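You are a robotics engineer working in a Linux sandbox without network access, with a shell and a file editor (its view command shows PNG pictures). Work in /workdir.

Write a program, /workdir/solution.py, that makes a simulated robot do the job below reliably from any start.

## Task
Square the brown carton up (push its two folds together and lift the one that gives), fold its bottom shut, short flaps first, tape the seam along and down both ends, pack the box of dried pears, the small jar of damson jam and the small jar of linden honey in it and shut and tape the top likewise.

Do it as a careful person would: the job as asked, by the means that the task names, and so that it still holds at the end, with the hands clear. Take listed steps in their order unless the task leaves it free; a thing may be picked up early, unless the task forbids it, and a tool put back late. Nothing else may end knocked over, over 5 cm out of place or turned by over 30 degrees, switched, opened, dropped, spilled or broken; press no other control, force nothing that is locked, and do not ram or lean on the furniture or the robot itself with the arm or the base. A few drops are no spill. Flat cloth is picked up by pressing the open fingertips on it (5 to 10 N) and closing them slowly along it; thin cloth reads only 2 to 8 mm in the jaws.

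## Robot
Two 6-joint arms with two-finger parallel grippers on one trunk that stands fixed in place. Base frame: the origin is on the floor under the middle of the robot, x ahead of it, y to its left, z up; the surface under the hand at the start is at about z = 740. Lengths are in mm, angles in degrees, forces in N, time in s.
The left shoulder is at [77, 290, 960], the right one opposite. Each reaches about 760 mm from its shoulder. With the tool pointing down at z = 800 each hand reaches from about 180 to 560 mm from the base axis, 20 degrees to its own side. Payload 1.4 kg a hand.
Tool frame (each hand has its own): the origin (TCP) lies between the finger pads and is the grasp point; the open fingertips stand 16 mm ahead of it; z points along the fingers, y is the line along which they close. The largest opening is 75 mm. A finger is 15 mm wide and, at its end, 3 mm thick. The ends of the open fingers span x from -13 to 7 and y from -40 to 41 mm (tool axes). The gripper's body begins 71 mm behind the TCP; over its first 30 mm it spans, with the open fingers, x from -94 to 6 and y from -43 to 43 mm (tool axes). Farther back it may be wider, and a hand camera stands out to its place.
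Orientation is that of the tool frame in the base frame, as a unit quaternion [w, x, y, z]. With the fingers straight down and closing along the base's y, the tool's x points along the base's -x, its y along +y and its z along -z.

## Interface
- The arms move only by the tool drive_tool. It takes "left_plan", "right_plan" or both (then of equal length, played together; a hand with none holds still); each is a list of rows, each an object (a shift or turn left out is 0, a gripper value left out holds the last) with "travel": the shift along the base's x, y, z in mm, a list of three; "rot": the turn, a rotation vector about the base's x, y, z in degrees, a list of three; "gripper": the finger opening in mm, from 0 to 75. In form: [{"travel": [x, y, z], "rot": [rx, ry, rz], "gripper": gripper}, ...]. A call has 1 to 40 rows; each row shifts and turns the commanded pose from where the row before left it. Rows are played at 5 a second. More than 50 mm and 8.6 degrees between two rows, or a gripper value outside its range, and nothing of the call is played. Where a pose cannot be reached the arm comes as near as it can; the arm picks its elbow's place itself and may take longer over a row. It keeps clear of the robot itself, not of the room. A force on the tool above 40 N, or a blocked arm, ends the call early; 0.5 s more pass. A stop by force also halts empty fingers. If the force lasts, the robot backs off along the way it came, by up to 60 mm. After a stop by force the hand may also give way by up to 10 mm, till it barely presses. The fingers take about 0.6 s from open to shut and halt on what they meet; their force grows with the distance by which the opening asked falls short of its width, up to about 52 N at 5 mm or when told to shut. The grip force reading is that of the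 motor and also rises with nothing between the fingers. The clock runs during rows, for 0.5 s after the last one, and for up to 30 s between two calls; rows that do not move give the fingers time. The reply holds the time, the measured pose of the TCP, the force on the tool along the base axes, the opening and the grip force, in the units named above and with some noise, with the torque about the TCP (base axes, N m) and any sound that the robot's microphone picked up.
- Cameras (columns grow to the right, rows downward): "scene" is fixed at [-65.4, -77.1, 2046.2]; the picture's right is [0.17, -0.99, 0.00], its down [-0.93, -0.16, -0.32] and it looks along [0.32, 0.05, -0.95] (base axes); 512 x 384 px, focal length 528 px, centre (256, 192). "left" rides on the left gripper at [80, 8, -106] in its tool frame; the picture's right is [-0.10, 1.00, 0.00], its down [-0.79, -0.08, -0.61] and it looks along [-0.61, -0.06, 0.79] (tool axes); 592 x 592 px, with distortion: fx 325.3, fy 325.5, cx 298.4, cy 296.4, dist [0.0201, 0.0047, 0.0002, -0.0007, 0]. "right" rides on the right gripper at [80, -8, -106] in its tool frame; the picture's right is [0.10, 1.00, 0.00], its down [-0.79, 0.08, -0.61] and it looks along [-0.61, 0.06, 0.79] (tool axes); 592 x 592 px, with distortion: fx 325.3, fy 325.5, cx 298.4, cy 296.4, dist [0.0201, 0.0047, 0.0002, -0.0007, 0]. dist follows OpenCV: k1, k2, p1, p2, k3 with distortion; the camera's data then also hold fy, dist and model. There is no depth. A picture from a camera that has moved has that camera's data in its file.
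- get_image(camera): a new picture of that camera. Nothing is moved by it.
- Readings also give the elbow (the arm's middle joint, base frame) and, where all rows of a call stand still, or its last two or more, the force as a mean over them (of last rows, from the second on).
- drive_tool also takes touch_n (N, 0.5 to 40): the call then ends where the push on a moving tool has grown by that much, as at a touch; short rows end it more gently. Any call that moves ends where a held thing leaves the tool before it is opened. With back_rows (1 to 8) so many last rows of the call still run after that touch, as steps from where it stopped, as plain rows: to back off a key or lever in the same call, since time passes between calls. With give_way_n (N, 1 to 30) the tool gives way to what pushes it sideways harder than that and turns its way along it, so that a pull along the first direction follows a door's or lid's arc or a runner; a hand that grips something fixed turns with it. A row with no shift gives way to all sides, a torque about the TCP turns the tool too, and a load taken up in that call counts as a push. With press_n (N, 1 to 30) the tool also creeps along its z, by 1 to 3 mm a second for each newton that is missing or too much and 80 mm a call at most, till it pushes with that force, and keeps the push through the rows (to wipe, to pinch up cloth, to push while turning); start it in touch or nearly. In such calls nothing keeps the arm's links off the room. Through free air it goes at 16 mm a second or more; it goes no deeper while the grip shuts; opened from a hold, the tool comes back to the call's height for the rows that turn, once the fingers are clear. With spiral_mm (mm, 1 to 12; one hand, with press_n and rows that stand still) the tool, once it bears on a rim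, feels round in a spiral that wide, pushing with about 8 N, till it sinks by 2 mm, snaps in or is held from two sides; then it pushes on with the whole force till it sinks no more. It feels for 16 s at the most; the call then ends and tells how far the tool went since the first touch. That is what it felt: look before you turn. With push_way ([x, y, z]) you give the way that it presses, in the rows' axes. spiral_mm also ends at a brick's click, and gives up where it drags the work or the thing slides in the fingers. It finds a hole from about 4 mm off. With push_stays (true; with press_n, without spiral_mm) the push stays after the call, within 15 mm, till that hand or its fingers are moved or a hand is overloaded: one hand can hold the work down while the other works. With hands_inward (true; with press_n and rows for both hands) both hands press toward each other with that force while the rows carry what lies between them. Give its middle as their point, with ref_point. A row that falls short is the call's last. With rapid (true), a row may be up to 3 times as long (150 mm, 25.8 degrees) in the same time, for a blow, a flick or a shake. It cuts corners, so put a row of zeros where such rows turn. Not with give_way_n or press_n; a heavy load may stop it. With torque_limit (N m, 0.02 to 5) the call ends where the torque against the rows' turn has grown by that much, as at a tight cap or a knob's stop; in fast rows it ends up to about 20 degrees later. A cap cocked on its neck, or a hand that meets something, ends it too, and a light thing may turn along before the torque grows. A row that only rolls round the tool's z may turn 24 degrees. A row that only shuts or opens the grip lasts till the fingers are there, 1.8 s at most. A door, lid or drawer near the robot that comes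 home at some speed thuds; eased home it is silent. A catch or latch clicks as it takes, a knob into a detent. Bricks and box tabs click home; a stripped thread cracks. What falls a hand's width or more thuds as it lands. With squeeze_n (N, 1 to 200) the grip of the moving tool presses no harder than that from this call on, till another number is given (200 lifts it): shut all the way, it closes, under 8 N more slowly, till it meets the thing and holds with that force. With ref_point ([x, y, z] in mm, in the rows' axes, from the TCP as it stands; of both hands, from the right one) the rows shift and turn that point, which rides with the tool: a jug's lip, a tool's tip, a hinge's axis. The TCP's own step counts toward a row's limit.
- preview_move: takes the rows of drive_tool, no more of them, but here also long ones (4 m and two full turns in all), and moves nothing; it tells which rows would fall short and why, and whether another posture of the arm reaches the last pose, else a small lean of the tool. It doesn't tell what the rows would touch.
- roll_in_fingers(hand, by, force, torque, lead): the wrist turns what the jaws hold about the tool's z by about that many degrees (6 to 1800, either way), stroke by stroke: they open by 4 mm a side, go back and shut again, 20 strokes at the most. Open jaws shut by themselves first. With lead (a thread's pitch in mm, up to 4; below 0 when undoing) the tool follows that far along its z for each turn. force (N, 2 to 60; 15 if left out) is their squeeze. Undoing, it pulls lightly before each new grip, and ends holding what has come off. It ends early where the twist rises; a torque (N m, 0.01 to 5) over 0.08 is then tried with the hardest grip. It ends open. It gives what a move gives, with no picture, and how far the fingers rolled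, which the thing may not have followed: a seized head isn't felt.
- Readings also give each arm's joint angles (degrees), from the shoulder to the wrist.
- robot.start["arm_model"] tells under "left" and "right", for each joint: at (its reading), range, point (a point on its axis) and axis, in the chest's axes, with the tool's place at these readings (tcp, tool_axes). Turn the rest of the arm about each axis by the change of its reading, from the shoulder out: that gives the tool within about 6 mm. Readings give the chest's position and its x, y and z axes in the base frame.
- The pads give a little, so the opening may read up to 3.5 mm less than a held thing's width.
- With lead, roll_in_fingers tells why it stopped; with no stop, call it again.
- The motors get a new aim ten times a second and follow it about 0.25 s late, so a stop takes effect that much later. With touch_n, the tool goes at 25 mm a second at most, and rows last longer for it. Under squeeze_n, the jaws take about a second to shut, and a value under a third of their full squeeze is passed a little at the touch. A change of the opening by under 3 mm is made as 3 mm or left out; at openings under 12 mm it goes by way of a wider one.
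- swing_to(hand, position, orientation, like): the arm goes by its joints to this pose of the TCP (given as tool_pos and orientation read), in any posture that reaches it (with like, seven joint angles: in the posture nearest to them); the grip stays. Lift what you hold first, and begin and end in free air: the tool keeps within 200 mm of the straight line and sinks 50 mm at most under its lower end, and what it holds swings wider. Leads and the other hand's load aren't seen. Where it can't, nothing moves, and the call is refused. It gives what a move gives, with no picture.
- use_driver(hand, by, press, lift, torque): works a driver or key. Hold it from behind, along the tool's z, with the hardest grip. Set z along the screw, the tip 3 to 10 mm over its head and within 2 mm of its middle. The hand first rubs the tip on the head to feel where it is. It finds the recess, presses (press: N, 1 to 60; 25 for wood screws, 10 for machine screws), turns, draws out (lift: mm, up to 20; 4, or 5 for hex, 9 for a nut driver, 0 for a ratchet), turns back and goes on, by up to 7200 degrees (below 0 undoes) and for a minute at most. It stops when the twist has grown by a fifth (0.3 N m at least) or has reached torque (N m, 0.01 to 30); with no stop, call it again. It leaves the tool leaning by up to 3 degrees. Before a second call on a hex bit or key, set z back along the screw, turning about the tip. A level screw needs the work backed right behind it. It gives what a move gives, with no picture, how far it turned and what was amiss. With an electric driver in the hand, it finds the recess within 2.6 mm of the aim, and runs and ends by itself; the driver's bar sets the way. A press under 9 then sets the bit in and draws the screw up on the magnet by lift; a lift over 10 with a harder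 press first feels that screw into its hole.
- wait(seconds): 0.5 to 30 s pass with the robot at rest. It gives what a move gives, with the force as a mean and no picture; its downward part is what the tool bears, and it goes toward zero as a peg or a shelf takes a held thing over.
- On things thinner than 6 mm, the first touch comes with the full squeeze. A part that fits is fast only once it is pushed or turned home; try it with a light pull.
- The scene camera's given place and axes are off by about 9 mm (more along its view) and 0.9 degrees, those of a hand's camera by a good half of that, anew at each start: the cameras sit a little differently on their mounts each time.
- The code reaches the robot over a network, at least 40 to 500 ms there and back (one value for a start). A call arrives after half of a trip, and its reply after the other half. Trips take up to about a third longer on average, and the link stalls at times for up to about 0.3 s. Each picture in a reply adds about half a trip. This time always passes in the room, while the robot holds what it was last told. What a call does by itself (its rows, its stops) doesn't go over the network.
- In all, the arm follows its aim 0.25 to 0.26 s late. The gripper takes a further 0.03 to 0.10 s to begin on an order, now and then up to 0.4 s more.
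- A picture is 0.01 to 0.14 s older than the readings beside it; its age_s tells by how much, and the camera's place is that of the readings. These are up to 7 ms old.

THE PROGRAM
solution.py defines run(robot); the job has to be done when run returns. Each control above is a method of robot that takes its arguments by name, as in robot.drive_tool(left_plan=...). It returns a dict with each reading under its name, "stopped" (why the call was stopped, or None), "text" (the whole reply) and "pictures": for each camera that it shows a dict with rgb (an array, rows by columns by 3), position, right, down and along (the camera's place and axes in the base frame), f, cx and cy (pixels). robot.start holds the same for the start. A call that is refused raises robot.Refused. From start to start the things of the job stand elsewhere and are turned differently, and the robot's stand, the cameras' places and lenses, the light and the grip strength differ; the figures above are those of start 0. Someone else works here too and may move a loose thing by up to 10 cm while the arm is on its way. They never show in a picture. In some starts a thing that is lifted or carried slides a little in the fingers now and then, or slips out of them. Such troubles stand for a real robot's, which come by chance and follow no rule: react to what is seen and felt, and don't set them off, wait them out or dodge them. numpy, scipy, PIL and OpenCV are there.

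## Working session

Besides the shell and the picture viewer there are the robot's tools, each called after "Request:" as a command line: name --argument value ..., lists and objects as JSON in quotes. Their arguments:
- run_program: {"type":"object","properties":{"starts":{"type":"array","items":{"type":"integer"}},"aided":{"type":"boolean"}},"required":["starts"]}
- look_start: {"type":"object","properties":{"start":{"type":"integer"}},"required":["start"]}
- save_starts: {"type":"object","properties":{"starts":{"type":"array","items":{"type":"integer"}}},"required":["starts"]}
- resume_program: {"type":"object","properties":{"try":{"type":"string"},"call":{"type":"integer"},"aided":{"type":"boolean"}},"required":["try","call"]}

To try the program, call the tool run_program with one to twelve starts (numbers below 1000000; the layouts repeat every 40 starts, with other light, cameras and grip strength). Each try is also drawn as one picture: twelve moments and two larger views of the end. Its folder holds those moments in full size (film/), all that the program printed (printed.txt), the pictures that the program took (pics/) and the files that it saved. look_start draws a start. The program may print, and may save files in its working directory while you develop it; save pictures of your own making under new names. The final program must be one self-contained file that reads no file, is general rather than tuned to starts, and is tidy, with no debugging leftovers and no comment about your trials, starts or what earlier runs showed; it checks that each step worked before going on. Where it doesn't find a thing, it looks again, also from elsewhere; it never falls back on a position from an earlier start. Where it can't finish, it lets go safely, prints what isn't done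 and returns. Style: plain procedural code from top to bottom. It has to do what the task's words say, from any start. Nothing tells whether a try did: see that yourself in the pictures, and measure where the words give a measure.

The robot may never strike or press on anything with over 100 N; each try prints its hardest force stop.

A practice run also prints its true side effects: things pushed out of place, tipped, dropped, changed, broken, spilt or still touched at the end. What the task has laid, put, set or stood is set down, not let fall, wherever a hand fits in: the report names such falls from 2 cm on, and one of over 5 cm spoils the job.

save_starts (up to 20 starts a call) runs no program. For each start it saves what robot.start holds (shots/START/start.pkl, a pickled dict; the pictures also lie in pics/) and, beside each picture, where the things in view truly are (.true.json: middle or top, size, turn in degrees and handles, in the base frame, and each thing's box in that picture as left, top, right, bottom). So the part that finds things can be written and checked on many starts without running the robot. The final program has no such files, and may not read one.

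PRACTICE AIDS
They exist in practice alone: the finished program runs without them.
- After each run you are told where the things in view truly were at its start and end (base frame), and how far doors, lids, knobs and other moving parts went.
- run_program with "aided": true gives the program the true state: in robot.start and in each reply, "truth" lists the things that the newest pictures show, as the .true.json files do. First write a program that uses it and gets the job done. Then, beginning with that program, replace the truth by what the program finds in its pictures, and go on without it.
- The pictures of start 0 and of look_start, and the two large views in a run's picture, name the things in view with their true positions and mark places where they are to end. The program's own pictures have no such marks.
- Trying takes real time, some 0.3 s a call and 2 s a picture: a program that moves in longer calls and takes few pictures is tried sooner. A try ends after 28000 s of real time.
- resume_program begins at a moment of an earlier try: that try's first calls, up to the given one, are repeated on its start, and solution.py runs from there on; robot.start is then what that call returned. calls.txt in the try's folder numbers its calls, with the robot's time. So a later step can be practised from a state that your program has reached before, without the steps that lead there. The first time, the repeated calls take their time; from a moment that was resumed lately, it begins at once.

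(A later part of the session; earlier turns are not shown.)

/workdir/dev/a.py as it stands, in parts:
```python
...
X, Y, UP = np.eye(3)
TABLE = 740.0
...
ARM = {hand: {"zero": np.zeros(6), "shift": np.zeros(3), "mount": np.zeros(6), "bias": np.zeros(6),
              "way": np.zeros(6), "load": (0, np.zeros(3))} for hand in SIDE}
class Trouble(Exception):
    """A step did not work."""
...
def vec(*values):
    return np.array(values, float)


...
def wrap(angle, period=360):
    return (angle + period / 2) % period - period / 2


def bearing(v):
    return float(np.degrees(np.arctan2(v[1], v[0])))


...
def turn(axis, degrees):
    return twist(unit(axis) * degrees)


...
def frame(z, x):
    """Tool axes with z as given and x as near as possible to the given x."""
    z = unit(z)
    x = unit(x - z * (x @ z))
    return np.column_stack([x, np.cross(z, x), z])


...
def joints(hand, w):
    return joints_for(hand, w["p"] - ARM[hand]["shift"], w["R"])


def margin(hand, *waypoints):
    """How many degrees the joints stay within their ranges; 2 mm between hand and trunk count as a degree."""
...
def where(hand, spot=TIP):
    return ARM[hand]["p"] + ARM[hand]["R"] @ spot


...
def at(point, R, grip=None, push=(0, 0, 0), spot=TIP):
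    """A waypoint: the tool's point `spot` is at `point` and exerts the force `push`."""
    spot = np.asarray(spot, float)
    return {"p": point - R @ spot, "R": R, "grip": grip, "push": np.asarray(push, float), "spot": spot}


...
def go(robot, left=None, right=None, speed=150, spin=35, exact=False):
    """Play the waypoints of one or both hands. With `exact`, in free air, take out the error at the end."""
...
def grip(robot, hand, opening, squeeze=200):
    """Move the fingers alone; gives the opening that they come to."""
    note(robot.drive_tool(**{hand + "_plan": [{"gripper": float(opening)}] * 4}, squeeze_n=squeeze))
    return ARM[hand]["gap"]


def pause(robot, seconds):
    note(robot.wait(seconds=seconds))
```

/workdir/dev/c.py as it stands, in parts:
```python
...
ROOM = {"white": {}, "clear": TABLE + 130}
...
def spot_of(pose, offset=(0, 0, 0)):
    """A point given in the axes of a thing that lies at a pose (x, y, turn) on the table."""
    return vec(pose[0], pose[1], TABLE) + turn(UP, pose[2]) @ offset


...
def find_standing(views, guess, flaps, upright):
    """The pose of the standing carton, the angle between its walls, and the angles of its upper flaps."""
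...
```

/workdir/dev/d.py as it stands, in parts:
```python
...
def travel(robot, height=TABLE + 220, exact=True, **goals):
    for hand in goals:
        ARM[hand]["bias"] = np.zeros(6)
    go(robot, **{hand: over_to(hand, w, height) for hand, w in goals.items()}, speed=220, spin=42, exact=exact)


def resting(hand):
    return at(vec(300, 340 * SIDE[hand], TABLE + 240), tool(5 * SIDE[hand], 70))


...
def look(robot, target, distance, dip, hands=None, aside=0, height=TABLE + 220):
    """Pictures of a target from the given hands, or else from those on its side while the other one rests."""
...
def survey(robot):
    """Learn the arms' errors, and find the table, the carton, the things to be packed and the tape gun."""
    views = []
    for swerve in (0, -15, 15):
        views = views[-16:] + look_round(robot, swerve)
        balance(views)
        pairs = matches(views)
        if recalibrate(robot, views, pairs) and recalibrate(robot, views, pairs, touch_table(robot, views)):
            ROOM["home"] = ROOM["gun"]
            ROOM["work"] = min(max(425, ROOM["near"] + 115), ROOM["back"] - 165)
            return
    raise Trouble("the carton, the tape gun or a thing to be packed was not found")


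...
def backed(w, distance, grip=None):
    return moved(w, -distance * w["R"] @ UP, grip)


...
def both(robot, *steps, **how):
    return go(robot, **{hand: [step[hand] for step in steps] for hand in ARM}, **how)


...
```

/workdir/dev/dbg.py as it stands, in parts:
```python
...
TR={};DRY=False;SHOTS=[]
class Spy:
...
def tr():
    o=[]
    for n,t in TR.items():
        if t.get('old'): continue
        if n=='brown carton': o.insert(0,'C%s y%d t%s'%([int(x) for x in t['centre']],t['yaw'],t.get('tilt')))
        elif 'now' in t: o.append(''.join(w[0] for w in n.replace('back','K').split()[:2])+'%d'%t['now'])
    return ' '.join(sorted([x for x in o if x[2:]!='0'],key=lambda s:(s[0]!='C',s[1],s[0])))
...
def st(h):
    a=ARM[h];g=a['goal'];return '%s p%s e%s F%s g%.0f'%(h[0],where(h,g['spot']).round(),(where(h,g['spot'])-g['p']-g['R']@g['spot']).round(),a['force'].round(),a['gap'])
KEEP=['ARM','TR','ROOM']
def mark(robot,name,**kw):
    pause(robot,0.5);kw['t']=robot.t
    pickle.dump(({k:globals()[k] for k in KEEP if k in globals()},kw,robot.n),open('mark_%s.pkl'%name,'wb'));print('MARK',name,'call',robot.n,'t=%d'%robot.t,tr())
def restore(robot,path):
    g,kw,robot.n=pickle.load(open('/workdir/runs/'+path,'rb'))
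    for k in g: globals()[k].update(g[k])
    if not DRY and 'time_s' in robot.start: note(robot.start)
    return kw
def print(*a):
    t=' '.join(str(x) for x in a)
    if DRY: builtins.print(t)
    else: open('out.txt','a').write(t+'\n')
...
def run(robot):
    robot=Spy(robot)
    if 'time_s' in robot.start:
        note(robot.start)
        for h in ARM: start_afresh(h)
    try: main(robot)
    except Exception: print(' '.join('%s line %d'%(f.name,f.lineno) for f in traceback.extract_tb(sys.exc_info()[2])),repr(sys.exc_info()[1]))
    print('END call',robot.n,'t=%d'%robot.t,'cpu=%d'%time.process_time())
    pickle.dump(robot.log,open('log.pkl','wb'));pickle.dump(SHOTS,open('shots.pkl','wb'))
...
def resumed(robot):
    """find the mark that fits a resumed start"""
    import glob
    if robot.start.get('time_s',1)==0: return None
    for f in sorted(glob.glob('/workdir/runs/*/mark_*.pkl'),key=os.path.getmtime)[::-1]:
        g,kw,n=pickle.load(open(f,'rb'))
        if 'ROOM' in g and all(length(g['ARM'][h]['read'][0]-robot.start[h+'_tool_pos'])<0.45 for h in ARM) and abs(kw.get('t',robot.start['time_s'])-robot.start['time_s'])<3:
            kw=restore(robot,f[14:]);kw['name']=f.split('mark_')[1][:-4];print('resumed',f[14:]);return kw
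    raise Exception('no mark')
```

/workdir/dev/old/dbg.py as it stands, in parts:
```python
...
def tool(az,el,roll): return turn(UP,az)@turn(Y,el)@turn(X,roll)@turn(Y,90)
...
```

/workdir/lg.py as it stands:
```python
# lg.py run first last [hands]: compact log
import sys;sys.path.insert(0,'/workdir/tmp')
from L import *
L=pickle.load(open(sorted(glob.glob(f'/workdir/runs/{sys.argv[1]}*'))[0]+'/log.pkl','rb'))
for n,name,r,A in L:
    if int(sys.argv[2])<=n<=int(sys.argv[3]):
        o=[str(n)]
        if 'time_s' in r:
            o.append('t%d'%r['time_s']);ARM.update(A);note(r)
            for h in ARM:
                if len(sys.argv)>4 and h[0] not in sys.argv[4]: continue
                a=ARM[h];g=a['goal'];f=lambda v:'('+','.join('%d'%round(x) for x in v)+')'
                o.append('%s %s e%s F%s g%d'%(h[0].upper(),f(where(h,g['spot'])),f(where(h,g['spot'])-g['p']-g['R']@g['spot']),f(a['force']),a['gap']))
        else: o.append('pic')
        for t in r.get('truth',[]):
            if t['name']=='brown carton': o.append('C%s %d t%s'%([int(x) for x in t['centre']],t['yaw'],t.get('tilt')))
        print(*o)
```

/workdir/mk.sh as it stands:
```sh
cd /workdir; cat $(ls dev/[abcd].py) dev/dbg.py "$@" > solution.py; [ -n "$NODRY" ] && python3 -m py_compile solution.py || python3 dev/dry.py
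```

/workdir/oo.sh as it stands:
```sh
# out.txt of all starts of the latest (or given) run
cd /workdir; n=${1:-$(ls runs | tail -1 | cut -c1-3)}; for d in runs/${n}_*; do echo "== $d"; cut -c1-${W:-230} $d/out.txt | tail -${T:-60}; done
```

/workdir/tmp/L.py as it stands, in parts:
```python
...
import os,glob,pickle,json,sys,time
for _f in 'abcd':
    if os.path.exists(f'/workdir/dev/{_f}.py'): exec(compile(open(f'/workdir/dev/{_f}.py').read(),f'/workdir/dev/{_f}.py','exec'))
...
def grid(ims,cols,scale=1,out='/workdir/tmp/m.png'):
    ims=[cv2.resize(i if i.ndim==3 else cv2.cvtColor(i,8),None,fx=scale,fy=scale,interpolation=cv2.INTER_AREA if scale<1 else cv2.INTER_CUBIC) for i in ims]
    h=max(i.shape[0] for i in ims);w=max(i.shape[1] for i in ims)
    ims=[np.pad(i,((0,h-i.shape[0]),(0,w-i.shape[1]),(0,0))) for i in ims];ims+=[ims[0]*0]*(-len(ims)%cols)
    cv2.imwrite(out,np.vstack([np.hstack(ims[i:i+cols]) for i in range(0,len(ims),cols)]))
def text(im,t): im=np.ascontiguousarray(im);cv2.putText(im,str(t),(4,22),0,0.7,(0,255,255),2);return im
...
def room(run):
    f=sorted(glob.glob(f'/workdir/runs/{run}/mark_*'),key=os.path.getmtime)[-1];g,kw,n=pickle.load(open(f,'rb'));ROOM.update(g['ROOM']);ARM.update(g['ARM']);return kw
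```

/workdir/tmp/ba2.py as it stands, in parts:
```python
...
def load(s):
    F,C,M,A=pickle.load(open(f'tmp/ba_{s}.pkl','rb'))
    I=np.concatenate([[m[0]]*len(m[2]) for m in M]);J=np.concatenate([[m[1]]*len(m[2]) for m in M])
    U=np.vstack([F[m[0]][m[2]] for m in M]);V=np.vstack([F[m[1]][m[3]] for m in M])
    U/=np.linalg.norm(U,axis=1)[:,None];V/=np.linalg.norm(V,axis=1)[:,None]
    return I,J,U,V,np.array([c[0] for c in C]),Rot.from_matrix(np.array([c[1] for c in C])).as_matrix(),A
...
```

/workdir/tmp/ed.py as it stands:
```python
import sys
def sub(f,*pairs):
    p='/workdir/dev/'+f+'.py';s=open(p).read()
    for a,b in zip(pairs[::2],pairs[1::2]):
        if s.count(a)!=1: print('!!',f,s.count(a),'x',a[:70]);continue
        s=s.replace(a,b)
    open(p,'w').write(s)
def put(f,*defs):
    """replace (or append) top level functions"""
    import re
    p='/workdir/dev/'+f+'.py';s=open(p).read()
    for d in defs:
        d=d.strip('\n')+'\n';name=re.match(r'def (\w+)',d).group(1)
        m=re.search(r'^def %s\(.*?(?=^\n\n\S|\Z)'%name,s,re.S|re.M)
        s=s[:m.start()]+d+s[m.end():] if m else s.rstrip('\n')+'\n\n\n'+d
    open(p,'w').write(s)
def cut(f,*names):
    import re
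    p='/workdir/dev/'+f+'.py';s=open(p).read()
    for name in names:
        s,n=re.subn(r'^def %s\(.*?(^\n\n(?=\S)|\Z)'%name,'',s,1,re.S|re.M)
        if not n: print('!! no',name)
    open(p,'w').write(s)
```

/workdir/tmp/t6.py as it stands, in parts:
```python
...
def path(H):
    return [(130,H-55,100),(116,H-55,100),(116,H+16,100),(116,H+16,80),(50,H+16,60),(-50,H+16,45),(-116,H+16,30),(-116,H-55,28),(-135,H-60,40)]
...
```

```bash
cd /workdir; for r in 022 023 035 036 037; do echo "#### $r"; sed -n '/^def standing(sign/,$p' runs/${r}_start1/solution.py | tail -n +3 | cut -c1-260; [ -z "$(grep 'def standing(sign' runs/${r}_start1/solution.py)" ] && sed -n '/^def main/,$p' runs/${r}_start1/solution.py | cut -c1-260; done
```

```text
#### 022
def main(robot):
    k=restore(robot,'014_start1/mark_a.pkl');A=k['A'];a=k['a']
    L=ARM['left']['goal']['R'];D=frame((0.2,0,-1),-X)
    P=lambda t:turn(Y,t)@frame(X,-Y)
    def mv(*w,**kw):
        go(robot,right=list(w),**kw);print(st('right'),tr())
    go(robot,left=[at(A-40*a+10*UP,L,spot=TIP),at(A-40*a+130*UP,L,spot=TIP),at((380,250,950),D)],right=[at((400,-200,960),D),at((270,-23,925),P(35),70,spot=TIP)],free=True)
    mv(at((280,-23,890),P(35),spot=TIP),at((308,-23,885),P(35),spot=TIP),speed=60)
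    grip(robot,'right',0,30);print(st('right'),tr())
    arc=lambda t,x:vec(x,-23,740)+turn(Y,t)@vec(-222,0,146)
    mv(at(arc(15,525),P(35),spot=TIP),at(arc(30,500),P(40),spot=TIP),speed=60)
    mv(at(arc(45,430),P(50),spot=TIP),at(arc(56,390)+5*UP,P(55),spot=TIP),at(arc(56,370)+5*UP,P(55),spot=TIP),speed=60)
    mv(at(arc(56,370)-3*UP,P(55),spot=TIP),at(arc(70,370)-3*UP,P(62),spot=TIP),speed=60)
    mv(at(arc(80,370)-3*UP,P(66),spot=TIP),at(arc(88,370)-3*UP,P(66),14,spot=TIP),speed=60)
    grip(robot,'right',40)
    mv(at((480,-23,1020),P(50),spot=TIP),speed=60)
    snap(robot,'stand');assert DRY or TR['brown carton']['tilt']>80
    for n,t in TR.items():
        if 'pivot' in t: print(n,t['centre'],t['pivot'])
    mark(robot,'a')
#### 023
def main(robot):
    k=restore(robot,'022_start1/mark_a.pkl')
    def both(*ps,**kw):
        go(robot,left=[p['left'] for p in ps],right=[p['right'] for p in ps],**kw);print(st('left'),st('right'),tr())
    c=vec(435,-19.5,0);W=turn(UP,-4)
    def fold(t,r=55):
        o={}
        for h,s in SIDE.items():
            R=W@frame((0.4,-s*0.5,-0.8),-X)
            o[h]=at(c+W@(vec(-20,s*100,908)+turn(X,s*t)@vec(0,s*6,r)),R,0,spot=TIP)
        return o
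    go(robot,right=at((440,-150,1030),ARM['right']['goal']['R'],0,spot=TIP))
    both(fold(-40,80),fold(-15),free=True)
    both(fold(15),fold(45),speed=40)
    both(fold(70),fold(95),speed=40)
    both(fold(60),fold(30),speed=40)
    both(fold(60),fold(90),fold(105),fold(125),speed=40)
    snap(robot,'short')
    both(fold(90),fold(60),fold(30,80),speed=40)
    snap(robot,'short',('right',))
    mark(robot,'a')
    def lng(t,r=55,y=0):
        o={}
        for h,s in SIDE.items():
            R=W@frame((0.4,-s*0.6,-0.7),-X)
            o[h]=at(c+W@(vec(s*70,s*y,912)+turn(Y,-s*t)@vec(s*10,0,r)),R,0,spot=TIP)
        return o
    both(fold(0,110),lng(-20,110,60),lng(-25,60),free=True)
    both(lng(15),lng(45),speed=40)
    both(lng(70,50,5),lng(95,45,10),speed=40)
    snap(robot,'long')
    both(lng(60),lng(20,90,40),speed=40)
    snap(robot,'long',('scene','right'))
    mark(robot,'b')
#### 035
def main(robot):
    k=restore(robot,'030_start1/mark_t.pkl');robot.n-=1
    K=[vec(440,-22,0),turn(UP,-94.5)]
    def mv(**kw):
        go(robot,**kw);print(st('left'),st('right'),tr())
    P=lambda x,y,z:K[0]+K[1]@vec(x,y,z)
    H=912
    def pinch(side,t,g,r=0,off=0,s=-68,e=24,f=0):
        T=K[1]@turn(X,side*t)
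        R=T@frame((np.cos(np.radians(e)),0,-np.sin(np.radians(e))),-X)
        return at(P(s,side*70,H)+T@vec(0,-side*off,r),R,g,spot=(0,-side*g/2,16),push=-f*UP)
    K[:]=[vec(420,-40,0),turn(UP,-60)]
    mv(left=pinch(1,0,0,r=34),speed=60,spin=20)
    mv(left=pinch(1,0,40,r=36,off=18),speed=60)
    ARM['left']['bias']*=0.3
    if not DRY: K[:]=standing()
    print(K[0])
    Rr=K[1]@tool(146,38,90)
    mv(left=pinch(1,0,40,r=40,off=12),right=[at(P(90,0,975),Rr,0,spot=TIP)],free=True)
    mv(left=pinch(1,10,50,r=20,off=12),right=[at(P(75,0,950),Rr,0,spot=TIP)],speed=60)
    mv(left=pinch(1,12,50,r=-2,off=14,f=2),right=at(P(58,0,902),Rr,0,spot=TIP,push=-2*UP),speed=40)
    mv(left=[pinch(1,25,30,r=2,off=10,f=3),pinch(1,35,10,r=4,off=4,f=3),pinch(1,42,0,r=7,f=3)],speed=30,spin=15)
    snap(robot,'rolled',('left',))
    Rn=K[1]@tool(110,42,0)
    def lng(side,R,t,r=52,f=0,s=-15,out=8):
        T=K[1]@turn(X,side*t);return at(P(s,side*70,H)+T@vec(0,side*out,r),R,0,spot=TIP,push=-f*side*T@Y)
    mv(right=[at(P(90,0,975),Rr,0,spot=TIP),at(P(80,-20,1010),K[1]@tool(130,35,70),0,spot=TIP),at(P(0,-115,1010),Rn,0,spot=TIP),lng(-1,Rn,0,out=30)],free=True)
    mv(left=pinch(1,38,0,r=8,f=6),speed=30,spin=15)
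    mark(robot,'o',K=K)
    for t in (10,30,60,90):
        w=pinch(1,38,0,r=8,f=6);w['push']=w['push']-3*np.cos(np.radians(t))*K[1]@Y
        mv(right=lng(-1,Rn,t,f=4),left=w,speed=30)
    mv(right=lng(-1,Rn,90,f=8),left=pinch(1,38,0,r=8,f=0),speed=30)
    mv(left=[pinch(1,38,25,r=9,off=3),pinch(1,36,25,r=20,off=6),pinch(1,36,25,r=40,off=8,s=-130)],speed=50,spin=15)
    snap(robot,'one',('left',))
    Ln=K[1]@tool(-40,50,0)
    mv(left=[at(P(-90,100,985),Ln,0,spot=TIP),lng(1,Ln,10,s=-55,out=20)],free=True)
    mv(left=[lng(1,Ln,t,s=-55,f=4) for t in(30,50,70,90)],speed=40)
    robot.wait(seconds=6)
    snap(robot,'two',('left',))
    mv(left=[lng(1,Ln,70,s=-55),lng(1,Ln,45,s=-55,out=30)],right=[lng(-1,Rn,70),lng(-1,Rn,45,out=30)],speed=40)
    snap(robot,'rel',('left','scene'))
    mark(robot,'b',K=K)
#### 036
def main(robot):
    k=restore(robot,'035_start1/mark_o.pkl')
    K=[vec(440,-22,0),turn(UP,-94.5)]
    def mv(**kw):
        go(robot,**kw);print(st('left'),st('right'),tr())
    P=lambda x,y,z:K[0]+K[1]@vec(x,y,z)
    H=912
    def pinch(side,t,g,r=0,off=0,s=-68,e=24,f=0):
        T=K[1]@turn(X,side*t)
        R=T@frame((np.cos(np.radians(e)),0,-np.sin(np.radians(e))),-X)
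        return at(P(s,side*70,H)+T@vec(0,-side*off,r),R,g,spot=(0,-side*g/2,16),push=-f*UP)
    K[:]=k['K']
    Rn=K[1]@tool(110,42,0)
    def lng(side,R,t,r=52,f=0,s=-15,out=6):
        T=K[1]@turn(X,side*t);return at(P(s,side*70,H)+T@vec(0,side*out,r),R,0,spot=TIP,push=-f*side*T@Y)
    for t,f in ((5,3),(12,7),(20,9),(35,8),(60,6),(90,5)):
        w=pinch(1,38,0,r=10,f=6);w['push']=w['push']-0.8*f*np.cos(np.radians(t))*K[1]@Y
        mv(right=lng(-1,Rn,t,f=f,r=54,s=-30),left=w,speed=30)
        assert DRY or TR['front bottom flap']['now']>t-20
    mv(right=lng(-1,Rn,90,f=8,s=-30),left=pinch(1,38,0,r=8,f=0),speed=30)
    mv(left=[pinch(1,38,25,r=9,off=3),pinch(1,36,25,r=20,off=6),pinch(1,36,25,r=40,off=8,s=-130)],speed=50,spin=15)
    snap(robot,'one',('left',))
    Ln=K[1]@tool(-40,50,0)
    mv(left=[at(P(-90,100,985),Ln,0,spot=TIP),lng(1,Ln,10,s=-70,out=20)],free=True)
    mv(left=[lng(1,Ln,t,s=-70,f=4) for t in(30,50,70,90)],speed=40)
    robot.wait(seconds=6)
    snap(robot,'two',('left',))
    mv(left=[lng(1,Ln,70,s=-70),lng(1,Ln,45,s=-70,out=30)],right=[lng(-1,Rn,70),lng(-1,Rn,45,out=30)],speed=40)
    snap(robot,'rel',('left','scene'))
    mark(robot,'b',K=K)
#### 037
def main(robot):
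    k=restore(robot,'036_start1/mark_b.pkl')
    K=[vec(418,-68,0),turn(UP,-48)]
    def mv(**kw):
        go(robot,**kw);print(st('left'),st('right'),tr())
    P=lambda x,y,z:K[0]+K[1]@vec(x,y,z)
    H=912
    Rn=K[1]@tool(110,38,0);Ln=K[1]@tool(-40,42,0)
    def lng(side,R,t,r=52,f=0,s=-15,out=6,extra=0):
        T=K[1]@turn(X,side*t);return at(P(s,side*70,H)+T@vec(0,side*out,r),R,0,spot=TIP,push=-f*side*T@Y+extra*K[1]@Y)
    mv(right=lng(-1,Rn,45,out=25,s=10),left=lng(1,Ln,20,s=-60,out=25))
    mv(right=[lng(-1,Rn,60,s=10,f=1,r=48),lng(-1,Rn,90,s=10,f=9,r=45)],speed=40)
    for t,f in((30,3),(45,6),(65,6),(90,7)):
        mv(left=lng(1,Ln,t,s=-60,f=f),right=lng(-1,Rn,90,s=10,f=9,r=45,extra=0.7*f*np.cos(np.radians(t))),speed=40)
    robot.wait(seconds=6)
    mv(left=[lng(1,Ln,70,s=-60),lng(1,Ln,45,s=-60,out=30)],right=[lng(-1,Rn,70,s=10,r=48),lng(-1,Rn,45,out=30,s=10)],speed=40)
    if not DRY: K[:]=standing()
    mark(robot,'f',K=K)
    def G(c,yaw,kind,z,tilt,g=None,u0=-60):
        u,v,w=turn(UP,yaw).T
        return at(c+u0*u-18*v+UP*z,frame(u*np.tan(np.radians(tilt))-w,kind*u),g,spot=TIP)
    c=vec(541,-528,0);c2=vec(440,-430,0)
    Lh=K[1]@tool(0,40,0)
    mv(right=[at((380,-300,1000),tool(0,60,0),50),G(c,32,-1,850,20),G(c,32,-1,800,20)],left=at(P(-60,0,980),Lh,60,spot=TIP),free=True)
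    mv(right=G(c,32,-1,748,20),left=[at(P(-60,0,945),Lh,60,spot=TIP),at(P(-60,0,918),Lh,45,spot=TIP,push=-9*UP)],speed=40)
    grip(robot,'right',0)
    ARM['right']['load']=(3.8,ARM['right']['R'].T@(c+769*UP-ARM['right']['p']))
    mv(right=[G(c,32,-1,765,20),G(c2,50,-1,765,20)],speed=60)
    ARM['right']['load']=None
    mv(right=G(c2,50,-1,748,20),speed=30)
    grip(robot,'right',55)
    go(robot,right=G(c2,50,-1,850,20))
    snap(robot,'gun',('right',));print(TR['red tape gun'])
    if not DRY: t=TR['red tape gun'];c2=vec(*t['centre'][:2],0);yaw=t['yaw']
    else: yaw=50
    w=G(c2,yaw,1,850,10)
    mv(right=swing('right',w)+[G(c2,yaw,1,800,10)],free=True,spin=40)
    mv(right=G(c2,yaw,1,747,10),speed=40)
    grip(robot,'right',0);print(st('right'))
    snap(robot,'g2',('right',));print(TR['red tape gun'])
    g=turn(UP,yaw);u,v,_=g.T;c2=c2+769*UP;A=ARM['right']
    Rg=A['R'].T@g;roller=A['R'].T@(c2+141.5*u-50.5*v-A['p'])
    A['load']=(3.8,A['R'].T@(c2+10*u-A['p']))
    mv(right=G(c2-769*UP,yaw,1,920,10),speed=80);print(TR['red tape gun'])
    mark(robot,'g',K=K,Rg=Rg,roller=roller)
    U=lambda t:K[1]@turn(Y,t)@turn(X,90)@Rg.T
    w=at(P(170,0,900),U(100),spot=roller)
    path=swing('right',at(P(260,-30,930),U(100),spot=roller))+[w]
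    print('line ',[(p['p']+p['R']@roller).round() for p in path])
    mv(right=path,free=True);print(TR['red tape gun'])
    snap(robot,'up',('scene','left'))
    mark(robot,'u',K=K,Rg=Rg,roller=roller)
```

```bash
cd /workdir && sed -i 's/\[abcd\]/[a-f]/' mk.sh && sed -i "s/for _f in 'abcd'/for _f in 'abcdef'/" tmp/L.py && cat > dev/e.py <<'E'


# ---------------------------------------------------------------- standing the carton up and folding its flaps

HINGE = {False: 171.0, True: 105.0}                  # height of the upper long flaps' folds: bottom up, upright


def work_pose():
    """Where the carton stands to be folded and taped: its seam points at the left arm."""
    return vec(ROOM["work"], -55, -50)


def stand_up(robot, pose):
    """Pinch the upper bottom flap of the lying tube and tip the tube onto its top flaps."""
    goal = work_pose()
    start, end = spot_of(pose, 121 * Y), spot_of(goal, -73 * Y)

    def arc(tilt, way, dip, lift=0, back=0, opening=None):
        A = turn(UP, 90 + np.interp(tilt, (0, 56, 88), (pose[2], -90, goal[2])))
        pivot = (1 - way) * start + way * (spot_of(goal) - 73 * A @ X)
        return at(pivot + A @ turn(Y, tilt) @ vec(-229 - back, 0, 145.5) + lift * UP, A @ turn(Y, dip) @ frame(X, -Y), opening)

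    travel(robot, right=arc(0, 0, 35, 8, 28, 60), left=resting("left"))
    go(robot, right=arc(0, 0, 35), speed=50, exact=True)
    grip(robot, "right", 0, 30)
    go(robot, right=[arc(15, 0.03, 35), arc(30, 0.2, 40), arc(45, 0.6, 50), arc(56, 0.9, 55, 5), arc(56, 1, 55, 5),
                     arc(56, 1, 55, -3), arc(70, 1, 62, -3), arc(80, 1, 66, -3), arc(88, 1, 68, -3)], speed=60, spin=20)
    grip(robot, "right", 40)
    go(robot, right=backed(ARM["right"]["goal"], 45), speed=60)


def look_standing(robot, guess, flaps, upright, hands=None):
    for aside in (0, 20, -20):
        views = look(robot, spot_of(guess, 0.7 * HINGE[upright] * UP), 400, 50, hands, aside, TABLE + HINGE[upright] + 100)
        seen = find_standing(views, guess, flaps, upright)
        if seen:
            return seen
    raise Trouble("the carton was not found again")


def on_short(pose, hinge, end, angle, reach=55, force=0):
    """A fingertip on the outside of the near (-1) or far (1) short flap."""
    F = turn(UP, pose[2]) @ turn(Y, -end * angle)
    R = tool(pose[2] + 146, 38, 90) if end > 0 else tool(pose[2], 45)
    return at(spot_of(pose, (100 * end, 0, hinge - 4)) + F @ vec(7 * end, 0, reach), R, 0, -end * force * F @ X)


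def on_long(pose, hinge, side, angle, reach=52, force=0):
    """A fingertip on the outside of the left (1) or right (-1) long flap."""
    F = turn(UP, pose[2]) @ turn(X, side * angle)
    R = tool(pose[2] - 40, 42) if side > 0 else tool(pose[2] + 110, 42)
    push = force * (0.2 * side * np.cos(np.radians(angle)) * F @ X - side * F @ Y)
    return at(spot_of(pose, (-15 - 15 * side, 70 * side, hinge)) + F @ vec(0, 8 * side, reach), R, 0, push)


def astride(pose, hinge, angle, opening, up, inside, force=0, along=-68):
    """The left fingers either side of the left long flap, the inner one on the near short flap."""
    F = turn(UP, pose[2]) @ turn(X, angle)
    return at(spot_of(pose, (along, 70, hinge)) + F @ vec(0, -inside, up), F @ tool(0, 24), opening, -force * UP, (0, -opening / 2, 16))


def fold_shorts(robot, pose, hinge):
    """Fold both short flaps in, and bend the left long flap over their edges so that they stay down."""
    def hands(*how):
        return {"left": on_short(pose, hinge, -1, *how), "right": on_short(pose, hinge, 1, *how)}

    travel(robot, TABLE + hinge + 100, **hands(-25, 58))
    both(robot, *[hands(angle, 55, force) for angle, force in ((-5, 0), (20, 5), (50, 5), (80, 4), (110, 4))], speed=40)
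    dbg('shorts')
    pause(robot, 3)
    both(robot, hands(95, 48, 3), speed=40)
    go(robot, left=[on_short(pose, hinge, -1, 60), on_short(pose, hinge, -1, 25, 75), astride(pose, hinge, 0, 50, 90, 14)], speed=80)
    go(robot, left=astride(pose, hinge, 0, 50, 50, 14), speed=60, exact=True)
    dbg('above')
    go(robot, left=[astride(pose, hinge, 10, 50, 25, 13), astride(pose, hinge, 12, 50, -2, 14, 4)], speed=40)
    dbg('down')
    go(robot, left=[astride(pose, hinge, *step, 3) for step in ((25, 30, 2, 10), (35, 10, 4, 4), (42, 0, 7, 0), (48, 0, 8, 0))], speed=30, spin=12)
    pause(robot, 5)
    dbg('rolled')
    go(robot, left=[astride(pose, hinge, 36, 0, 8, 0), astride(pose, hinge, 32, 30, 10, 4), astride(pose, hinge, 30, 35, 22, 8),
                    astride(pose, hinge, 30, 35, 45, 10, along=-135)], speed=50, spin=15)
    dbg('off')
    go(robot, right=[on_short(pose, hinge, 1, 70, 48), on_short(pose, hinge, 1, -10, 60)], speed=60)


def fold_longs(robot, pose, hinge):
    """Push both long flaps shut against each other, and hold them so until their folds have set."""
    def hands(left, right, *how):
        return {"left": on_long(pose, hinge, 1, left, *how), "right": on_long(pose, hinge, -1, right, *how)}

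    travel(robot, TABLE + hinge + 100, **hands(0, -22, 55))
    for step in ((22, -3, 52, 0), (45, 3, 52, 5), (55, 25, 52, 6), (70, 60, 50, 5), (90, 90, 46, 7)):
        both(robot, hands(*step), speed=35)
        dbg('long')
    pause(robot, 6)
    both(robot, hands(65, 65, 48), hands(25, 25, 60), speed=45)
E
cat >> dev/dbg.py <<'E'
def dbg(*a): print(ROBOT[0].n,*a,st('left'),st('right'),tr())
ROBOT=[]
def tpose():
    t=TR['brown carton'];up=t['tilt']>45 and t['centre'][2]<830
    ws=[vec(*TR[n]['centre']) for n in('brown carton','back wall')];c=(ws[0]+ws[1])/2
    return vec(c[0],c[1],wrap(bearing(ws[1]-ws[0]),180)-90)
E
python3 - <<'E'
import sys;sys.path.insert(0,'tmp')
from ed import *
sub('dbg',"    robot=Spy(robot)\n","    robot=Spy(robot);ROBOT[:]=[robot]\n",
"""return '%s p%s e%s F%s g%.0f'%(h[0],where(h,g['spot']).round(),(where(h,g['spot'])-g['p']-g['R']@g['spot']).round(),a['force'].round(),a['gap'])""",
"""f=lambda v:','.join('%d'%round(x) for x in v);return '%s e%s F%s g%.0f'%(h[0].upper(),f(where(h,g['spot'])-g['p']-g['R']@g['spot']),f(a['force']),a['gap'])""",
"    if robot.start.get('time_s',1)==0: return None","""    if DRY:
        f=sorted(glob.glob('/workdir/runs/*/mark_%s.pkl'%os.environ.get('M','*')),key=os.path.getmtime)[-1];kw=restore(robot,f[14:]);kw['name']=f.split('mark_')[1][:-4]
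        globals().update(find_standing=lambda v,g,f,u:(g,90,f),find_gun=lambda v:ROOM['gun'],find_good=lambda v,n,a=None:ROOM[n],settle=lambda *a:None);return kw
    if robot.start.get('time_s',1)==0: return None""")
E
cat > dev/x.py <<'E'
def main(robot):
    k=resumed(robot);pose=k['pose']
    if k['name']=='q':
        stand_up(robot,pose);dbg('stood')
        pose,c,f=look_standing(robot,work_pose(),(0,0,0,0),False);print(pose,c,f,tpose());mark(robot,'u',pose=pose)
    fold_shorts(robot,pose,171)
    pose,c,f=look_standing(robot,pose,(0,85,25,85),False);print(pose,c,f,tpose());mark(robot,'v',pose=pose)
    fold_longs(robot,pose,171)
    pose,c,f=look_standing(robot,pose,(50,88,50,88),False);print(pose,c,f,tpose());mark(robot,'w',pose=pose)
E
./mk.sh dev/x.py
```

```text
run line 1248 main line 1277 fold_shorts line 1154 travel line 728 go line 279 Trouble('the right hand cannot reach [ 537. -169. 1006.]')
dry left [-12. -25. 109.  41.  86.  -7.] [ 43. -18. 124.  66.  91.   1.] t=21
dry right [ 20. -33.  53.  13.  80. -98.] [ 77.  38. 131.  73. 139.  -6.] t=21
```

```bash
cd /workdir && cat > tmp/t.py <<'E'
from L import *
np.set_printoptions(precision=0)
for work in (362,425,455):
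  for hinge in (171,105):
    pose=vec(work,-55,-50);print(work,hinge)
    print('  R short',[(joints('right',w),round(margin('right',w))) for w in (on_short(pose,hinge,1,-25,58),on_short(pose,hinge,1,110))])
    print('  L short',[round(margin('left',on_short(pose,hinge,-1,a))) for a in(-25,110)],'L long',[round(margin('left',on_long(pose,hinge,1,a))) for a in(0,90)],'R long',[round(margin('right',on_long(pose,hinge,-1,a))) for a in(-22,90)],
      'astride',[round(margin('left',astride(pose,hinge,*a))) for a in((0,50,90,14),(12,50,-2,14),(48,0,8,0),(30,35,45,10,0,-135))])
room('051*');print(ARM['right']['zero'],ARM['left']['zero'])
E
cd tmp; python3 t.py
```

```text
362 171
  R short [(array([ 1., 43., 63., 81., 38., -8.]), 7), (array([10., 32., 96., 46., 38.,  7.]), 36)]
  L short [27, 22] L long [45, 51] R long [30, 42] astride [41, 25, 19, 15]
362 105
  R short [(array([ 1., 46., 73., 67., 38., -8.]), 21), (array([ 10.,  39., 101.,  34.,  38.,   7.]), 36)]
  L short [-2, 18] L long [47, 51] R long [9, 33] astride [30, 20, 0, 5]
425 171
  R short [(array([  1.,  70.,   1., 103.,  38.,  -9.]), -32), (array([ 9., 46., 72., 58., 38.,  5.]), 30)]
  L short [43, 52] L long [35, 48] R long [46, 55] astride [52, 37, 29, 23]
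425 105
  R short [(array([ 1., 68., 32., 87., 38., -9.]), -1), (array([ 9., 52., 78., 47., 38.,  5.]), 36)]
  L short [25, 50] L long [45, 48] R long [35, 47] astride [42, 33, 17, 15]
455 171
  R short [(array([  1.,  71., -27., 102.,  38.,  -9.]), -60), (array([ 8., 54., 57., 66., 38.,  4.]), 22)]
  L short [55, 66] L long [25, 47] R long [52, 62] astride [58, 43, 34, 27]
455 105
  R short [(array([ 1., 78., -9., 95., 38., -9.]), -42), (array([ 8., 59., 64., 54., 38.,  4.]), 31)]
  L short [39, 60] L long [39, 47] R long [41, 54] astride [49, 39, 20, 20]
[ 0. -0. -1. -3.  5.  2.] [ 0.  0. -0.  3.  1.  1.]
```

```bash
cd /workdir && cat > tmp/e.py <<'E'
from ed import *
sub('e','''    R = tool(pose[2] + 146, 38, 90) if end > 0 else tool(pose[2], 45)
''','''    more = np.clip(angle / 70, 0, 1)
    R = tool(pose[2] + 112 + 34 * more, 33 + 5 * more, 65 + 25 * more) if end > 0 else tool(pose[2], 50)
''','ROOM["work"], -55, -50','ROOM["work"], -70, -50','**hands(-25, 58))','**hands(-20, 58))')
sub('d','min(max(425, ROOM["near"] + 115)','min(max(405, ROOM["near"] + 85)')
sub('x',"pose=k['pose']\n","pose=k['pose'];ROOM['work']=min(max(405,ROOM['near']+85),ROOM['back']-165)\n")
E
cd tmp; python3 e.py; sed -i 's/(362,425,455)/(362,405,440)/;s/work,-55/work,-70/;s/,-25,58/,-20,58/;s/in(-25,110/in(-20,110/;$d' t.py; python3 t.py; cd ..; ./mk.sh dev/x.py
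```

```text
362 171
  R short [(array([ -2.,  11., 112.,  23.,  41.,  17.]), 39), (array([ 8., 32., 96., 49., 38.,  4.]), 36)]
  L short [35, 27] L long [46, 52] R long [28, 41] astride [42, 27, 22, 17]
362 105
  R short [(array([ -2.,  18., 120.,   8.,  41.,  17.]), 39), (array([  8.,  39., 101.,  37.,  38.,   4.]), 36)]
  L short [4, 19] L long [48, 52] R long [9, 32] astride [32, 22, 0, 8]
405 171
  R short [(array([ -2.,  20., 100.,  25.,  41.,  17.]), 39), (array([ 7., 41., 80., 57., 38.,  2.]), 31)]
  L short [43, 46] L long [40, 50] R long [43, 50] astride [49, 35, 28, 22]
405 105
  R short [(array([ -2.,  26., 108.,  11.,  41.,  17.]), 39), (array([ 7., 47., 86., 45., 38.,  2.]), 36)]
  L short [22, 41] L long [46, 50] R long [29, 41] astride [40, 30, 17, 13]
440 171
  R short [(array([-2., 28., 90., 28., 41., 17.]), 39), (array([ 7., 50., 65., 64., 38.,  1.]), 24)]
  L short [55, 62] L long [30, 49] R long [49, 57] astride [56, 42, 34, 27]
440 105
  R short [(array([-2., 33., 98., 15., 41., 17.]), 39), (array([ 7., 55., 71., 53., 38.,  1.]), 35)]
  L short [38, 58] L long [44, 49] R long [37, 49] astride [47, 38, 20, 19]
dry left [-12. -25.  63. -53.  45. -56.] [ 48.  31. 154.  66. 104.   2.] t=72
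dry right [ -5. -38.  55.  13.  30. -97.] [ 77.  51. 131.  79. 139.  16.] t=72
```

Request:
resume_program --try "051_start4" --call 153 --aided true

```text
refused: call: 1 to 152 in that try
```

```bash
cd /workdir && ./oo.sh
```

```text
== runs/051_start4
resumed 050_start4/mark_p.pkl
apart 318.62118465595444 l p[406.  61. 741.] e[ 2. -3. -1.] F[-3.  4.  1.] g0 r p[ 418. -242.  842.] e[-0.  3.  4.] F[-0. -4. -1.] g0 C[409, -39, 745] y-89 t2 Kw139 lw40
over l p[406.  65. 741.] e[ 2.  1. -1.] F[1. 2. 1.] g0 r p[410. -45. 852.] e[ 1. -5.  8.] F[-4. -7.  2.] g0 C[405, -43, 748] y-88 t3 lt2 Kw45 lw135
corner [401.3 -34.1 -89.2] 89.68 C[401, -36, 742] y-89 t0 lt1 Kw90 lw89 rw89
MARK q call 153 t=299 C[401, -36, 742] y-89 t0 lt1 Kw90 lw89 rw89
END call 153 t=299 cpu=3
```

```bash
cd /workdir && sed -i "s/robot.start\['time_s'\])<3:/robot.start['time_s'])<0.45:/" dev/dbg.py && python3 - <<'E'
import pickle
f='runs/051_start4/mark_q.pkl';g,kw,n=pickle.load(open(f,'rb'));pickle.dump((g,kw,152),open(f,'wb'))
E
./mk.sh dev/x.py
```

```text
dry left [-12. -25.  63. -53.  45. -56.] [ 48.  31. 154.  66. 104.   2.] t=72
dry right [ -5. -38.  55.  13.  30. -97.] [ 77.  51. 131.  79. 139.  16.] t=72
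```

Request:
resume_program --try "051_start4" --call 152 --aided true

```text
start 4: the program ran to its end; ended at 337 s after 15 calls; force stops 0; side effects: none; picture: runs/052_start4/film.png
truly, at the start (base frame, mm): brown carton middle [523.0, -143.0, 742.0], turned -105.0 degrees; box of dried pears middle [673.0, 13.0, 770.0], turned -91.0 degrees; brown carton inside top [480.0, -131.0, 813.0], turned -105.0 degrees; small jar of damson jam middle [579.0, 44.0, 776.0], turned 55.0 degrees; small jar of linden honey middle [430.0, 24.0, 776.0], turned -134.0 degrees; brown carton back bottom flap middle [404.0, -256.0, 751.0], turned to 0.0 degrees (shut 90.0, open 0.0); brown carton front bottom flap middle [440.0, -121.0, 742.0], turned to 0.0 degrees (shut 90.0, open 0.0); brown carton left bottom flap middle [451.0, -93.0, 748.0], turned to 0.0 degrees (shut 90.0, open 0.0); brown carton right bottom flap middle [400.0, -286.0, 744.0], turned to -0.0 degrees (shut 90.0, open 0.0); brown carton back wall middle [487.0, -278.0, 751.0], turned to 178.0 degrees (shut 90.0, open 0.0); brown carton left wall middle [531.0, -114.0, 748.0], turned to 2.0 degrees (shut 90.0, open 0.0); folded green t-shirt middle [527.0, 640.0, 771.0], turned -89.0 degrees; brown carton back top flap middle [571.0, -300.0, 751.0], turned to 0.0 degrees (shut 90.0, open 0.0); brown carton left top flap middle [611.0, -135.0, 748.0], turned to 0.0 degrees (shut 90.0, open 0.0); brown carton front top flap middle [607.0, -165.0, 742.0], turned to 0.0 degrees (shut 90.0, open 0.0); folded blue t-shirt middle [530.0, 645.0, 750.0], turned -91.0 degrees
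truly, at the end (base frame, mm): brown carton middle [459.0, -28.0, 861.0], turned -53.0 degrees; box of dried pears middle [469.0, 293.0, 770.0], turned -101.0 degrees; brown carton inside top [516.0, 15.0, 906.0], turned -53.0 degrees; brown carton right bottom flap middle [580.0, -68.0, 944.0], turned to -0.0 degrees (shut 90.0, open 0.0); brown carton left bottom flap middle [456.0, 94.0, 944.0], turned to -0.0 degrees (shut 90.0, open 0.0); brown carton right wall middle [580.0, -68.0, 861.0], turned to 87.5 degrees (shut 90.0, open 0.0); brown carton left wall middle [456.0, 94.0, 861.0], turned to 87.5 degrees (shut 90.0, open 0.0); brown carton front bottom flap middle [459.0, -28.0, 948.0], turned to 0.3 degrees (shut 90.0, open 0.0); brown carton back bottom flap middle [576.0, 54.0, 948.0], turned to 1.3 degrees (shut 90.0, open 0.0); brown carton back wall middle [577.0, 54.0, 861.0], turned to 92.5 degrees (shut 90.0, open 0.0); brown carton right top flap middle [580.0, -68.0, 779.0], turned to -0.0 degrees (shut 90.0, open 0.0); brown carton left top flap middle [457.0, 93.0, 779.0], turned to 1.3 degrees (shut 90.0, open 0.0); brown carton front top flap middle [460.0, -28.0, 775.0], turned to 1.0 degrees (shut 90.0, open 0.0); brown carton back top flap middle [576.0, 54.0, 775.0], turned to 1.2 degrees (shut 90.0, open 0.0); carton leaflet middle [832.0, -159.0, 873.0], turned -93.0 degrees
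truly, parts that move: brown carton back bottom flap turns from 90 (shut) to 0 (open) degrees: 0 at the start, -5.5 to 10.4 on the way, 1.3 at the end; brown carton front bottom flap turns from 90 (shut) to 0 (open) degrees: 0 at the start, 0 to 0.3 on the way, 0.3 at the end; brown carton left bottom flap turns from 90 (shut) to 0 (open) degrees: 0 at the start, 0 to 0 on the way, -0 at the end; brown carton right bottom flap turns from 90 (shut) to 0 (open) degrees: -0 at the start, -0 to -0 on the way, -0 at the end; brown carton back wall turns from 90 (shut) to 0 (open) degrees: 178 at the start, 45 to 178 on the way, 92.5 at the end; brown carton left wall turns from 90 (shut) to 0 (open) degrees: 2 at the start, 2 to 135 on the way, 87.5 at the end; brown carton back top flap turns from 90 (shut) to 0 (open) degrees: 0 at the start, 0 to 1.2 on the way, 1.2 at the end; brown carton left top flap turns from 90 (shut) to 0 (open) degrees: 0 at the start, 0 to 2.6 on the way, 1.3 at the end
```

```bash
cd /workdir && ./oo.sh
```

```text
== runs/052_start4
resumed 051_start4/mark_q.pkl
159 stood L e0,-1,2 F-2,0,-2 g75 R e1,1,3 F0,1,-2 g40 Kb1 ft2 lt1 Kw92 lw87 rw87
[519.8  14.4 -52.2] 86.64 [1.6 3.2 1.2 1.2] [518.   13.  -55.2]
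MARK u call 164 t=329 C[459, -28, 861] y-53 t90 Kb1 Kt1 ft1 lt1 Kw92 lw87 rw87
run line 1249 main line 1278 fold_shorts line 1156 both line 1046 go line 279 Trouble('the right hand cannot reach [559. -52. 960.]')
END call 167 t=336 cpu=1
```

```bash
cd /workdir && python3 lg.py 052 153 160 r; ls runs/052*/film; cat > fm.sh <<'E'
# film montage: fm.sh run first last [cols] [scale] [x0 y0 x1 y1]
cd /workdir/tmp; python3 - "$@" <<'P'
from L import *
a=sys.argv[1:];F=sorted(glob.glob(sorted(glob.glob(f'../runs/{a[0]}*'))[0]+'/film/*'))[int(a[1]):int(a[2])+1]
x0,y0,x1,y1=map(int,a[5:9]) if len(a)>5 else (0,0,9999,9999)
grid([text(cv2.imread(f)[y0:y1,x0:x1],f.split('_')[-1][:-4]) for f in F],int(a[3]) if len(a)>3 else 4,float(a[4]) if len(a)>4 else 0.6)
P
E
chmod +x fm.sh; ./fm.sh 052 0 11 4 0.55
```

```text
153 t303 R (264,-37,891) e(-1,-1,-2) F(-1,0,1) g59
154 t304 R (265,-38,892) e(-1,-2,-2) F(0,-2,1) g59
155 t306 R (293,-35,887) e(0,1,1) F(-1,0,1) g59
156 t310 R (296,-36,892) e(3,-1,6) F(-2,1,4) g6
157 t317 R (489,-20,999) e(14,9,28) F(-3,-2,3) g2
158 t319 R (480,-25,984) e(6,4,13) F(-2,0,0) g39
159 t320 R (463,-38,1015) e(1,1,3) F(0,1,-2) g39
160 t325 R (425,-108,863) e(0,2,3) F(0,0,3) g74
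00_211s.png
01_224s.png
02_224s.png
03_237s.png
04_251s.png
05_273s.png
06_273s.png
07_292s.png
08_310s.png
09_327s.png
10_327s.png
11_337s.png
```

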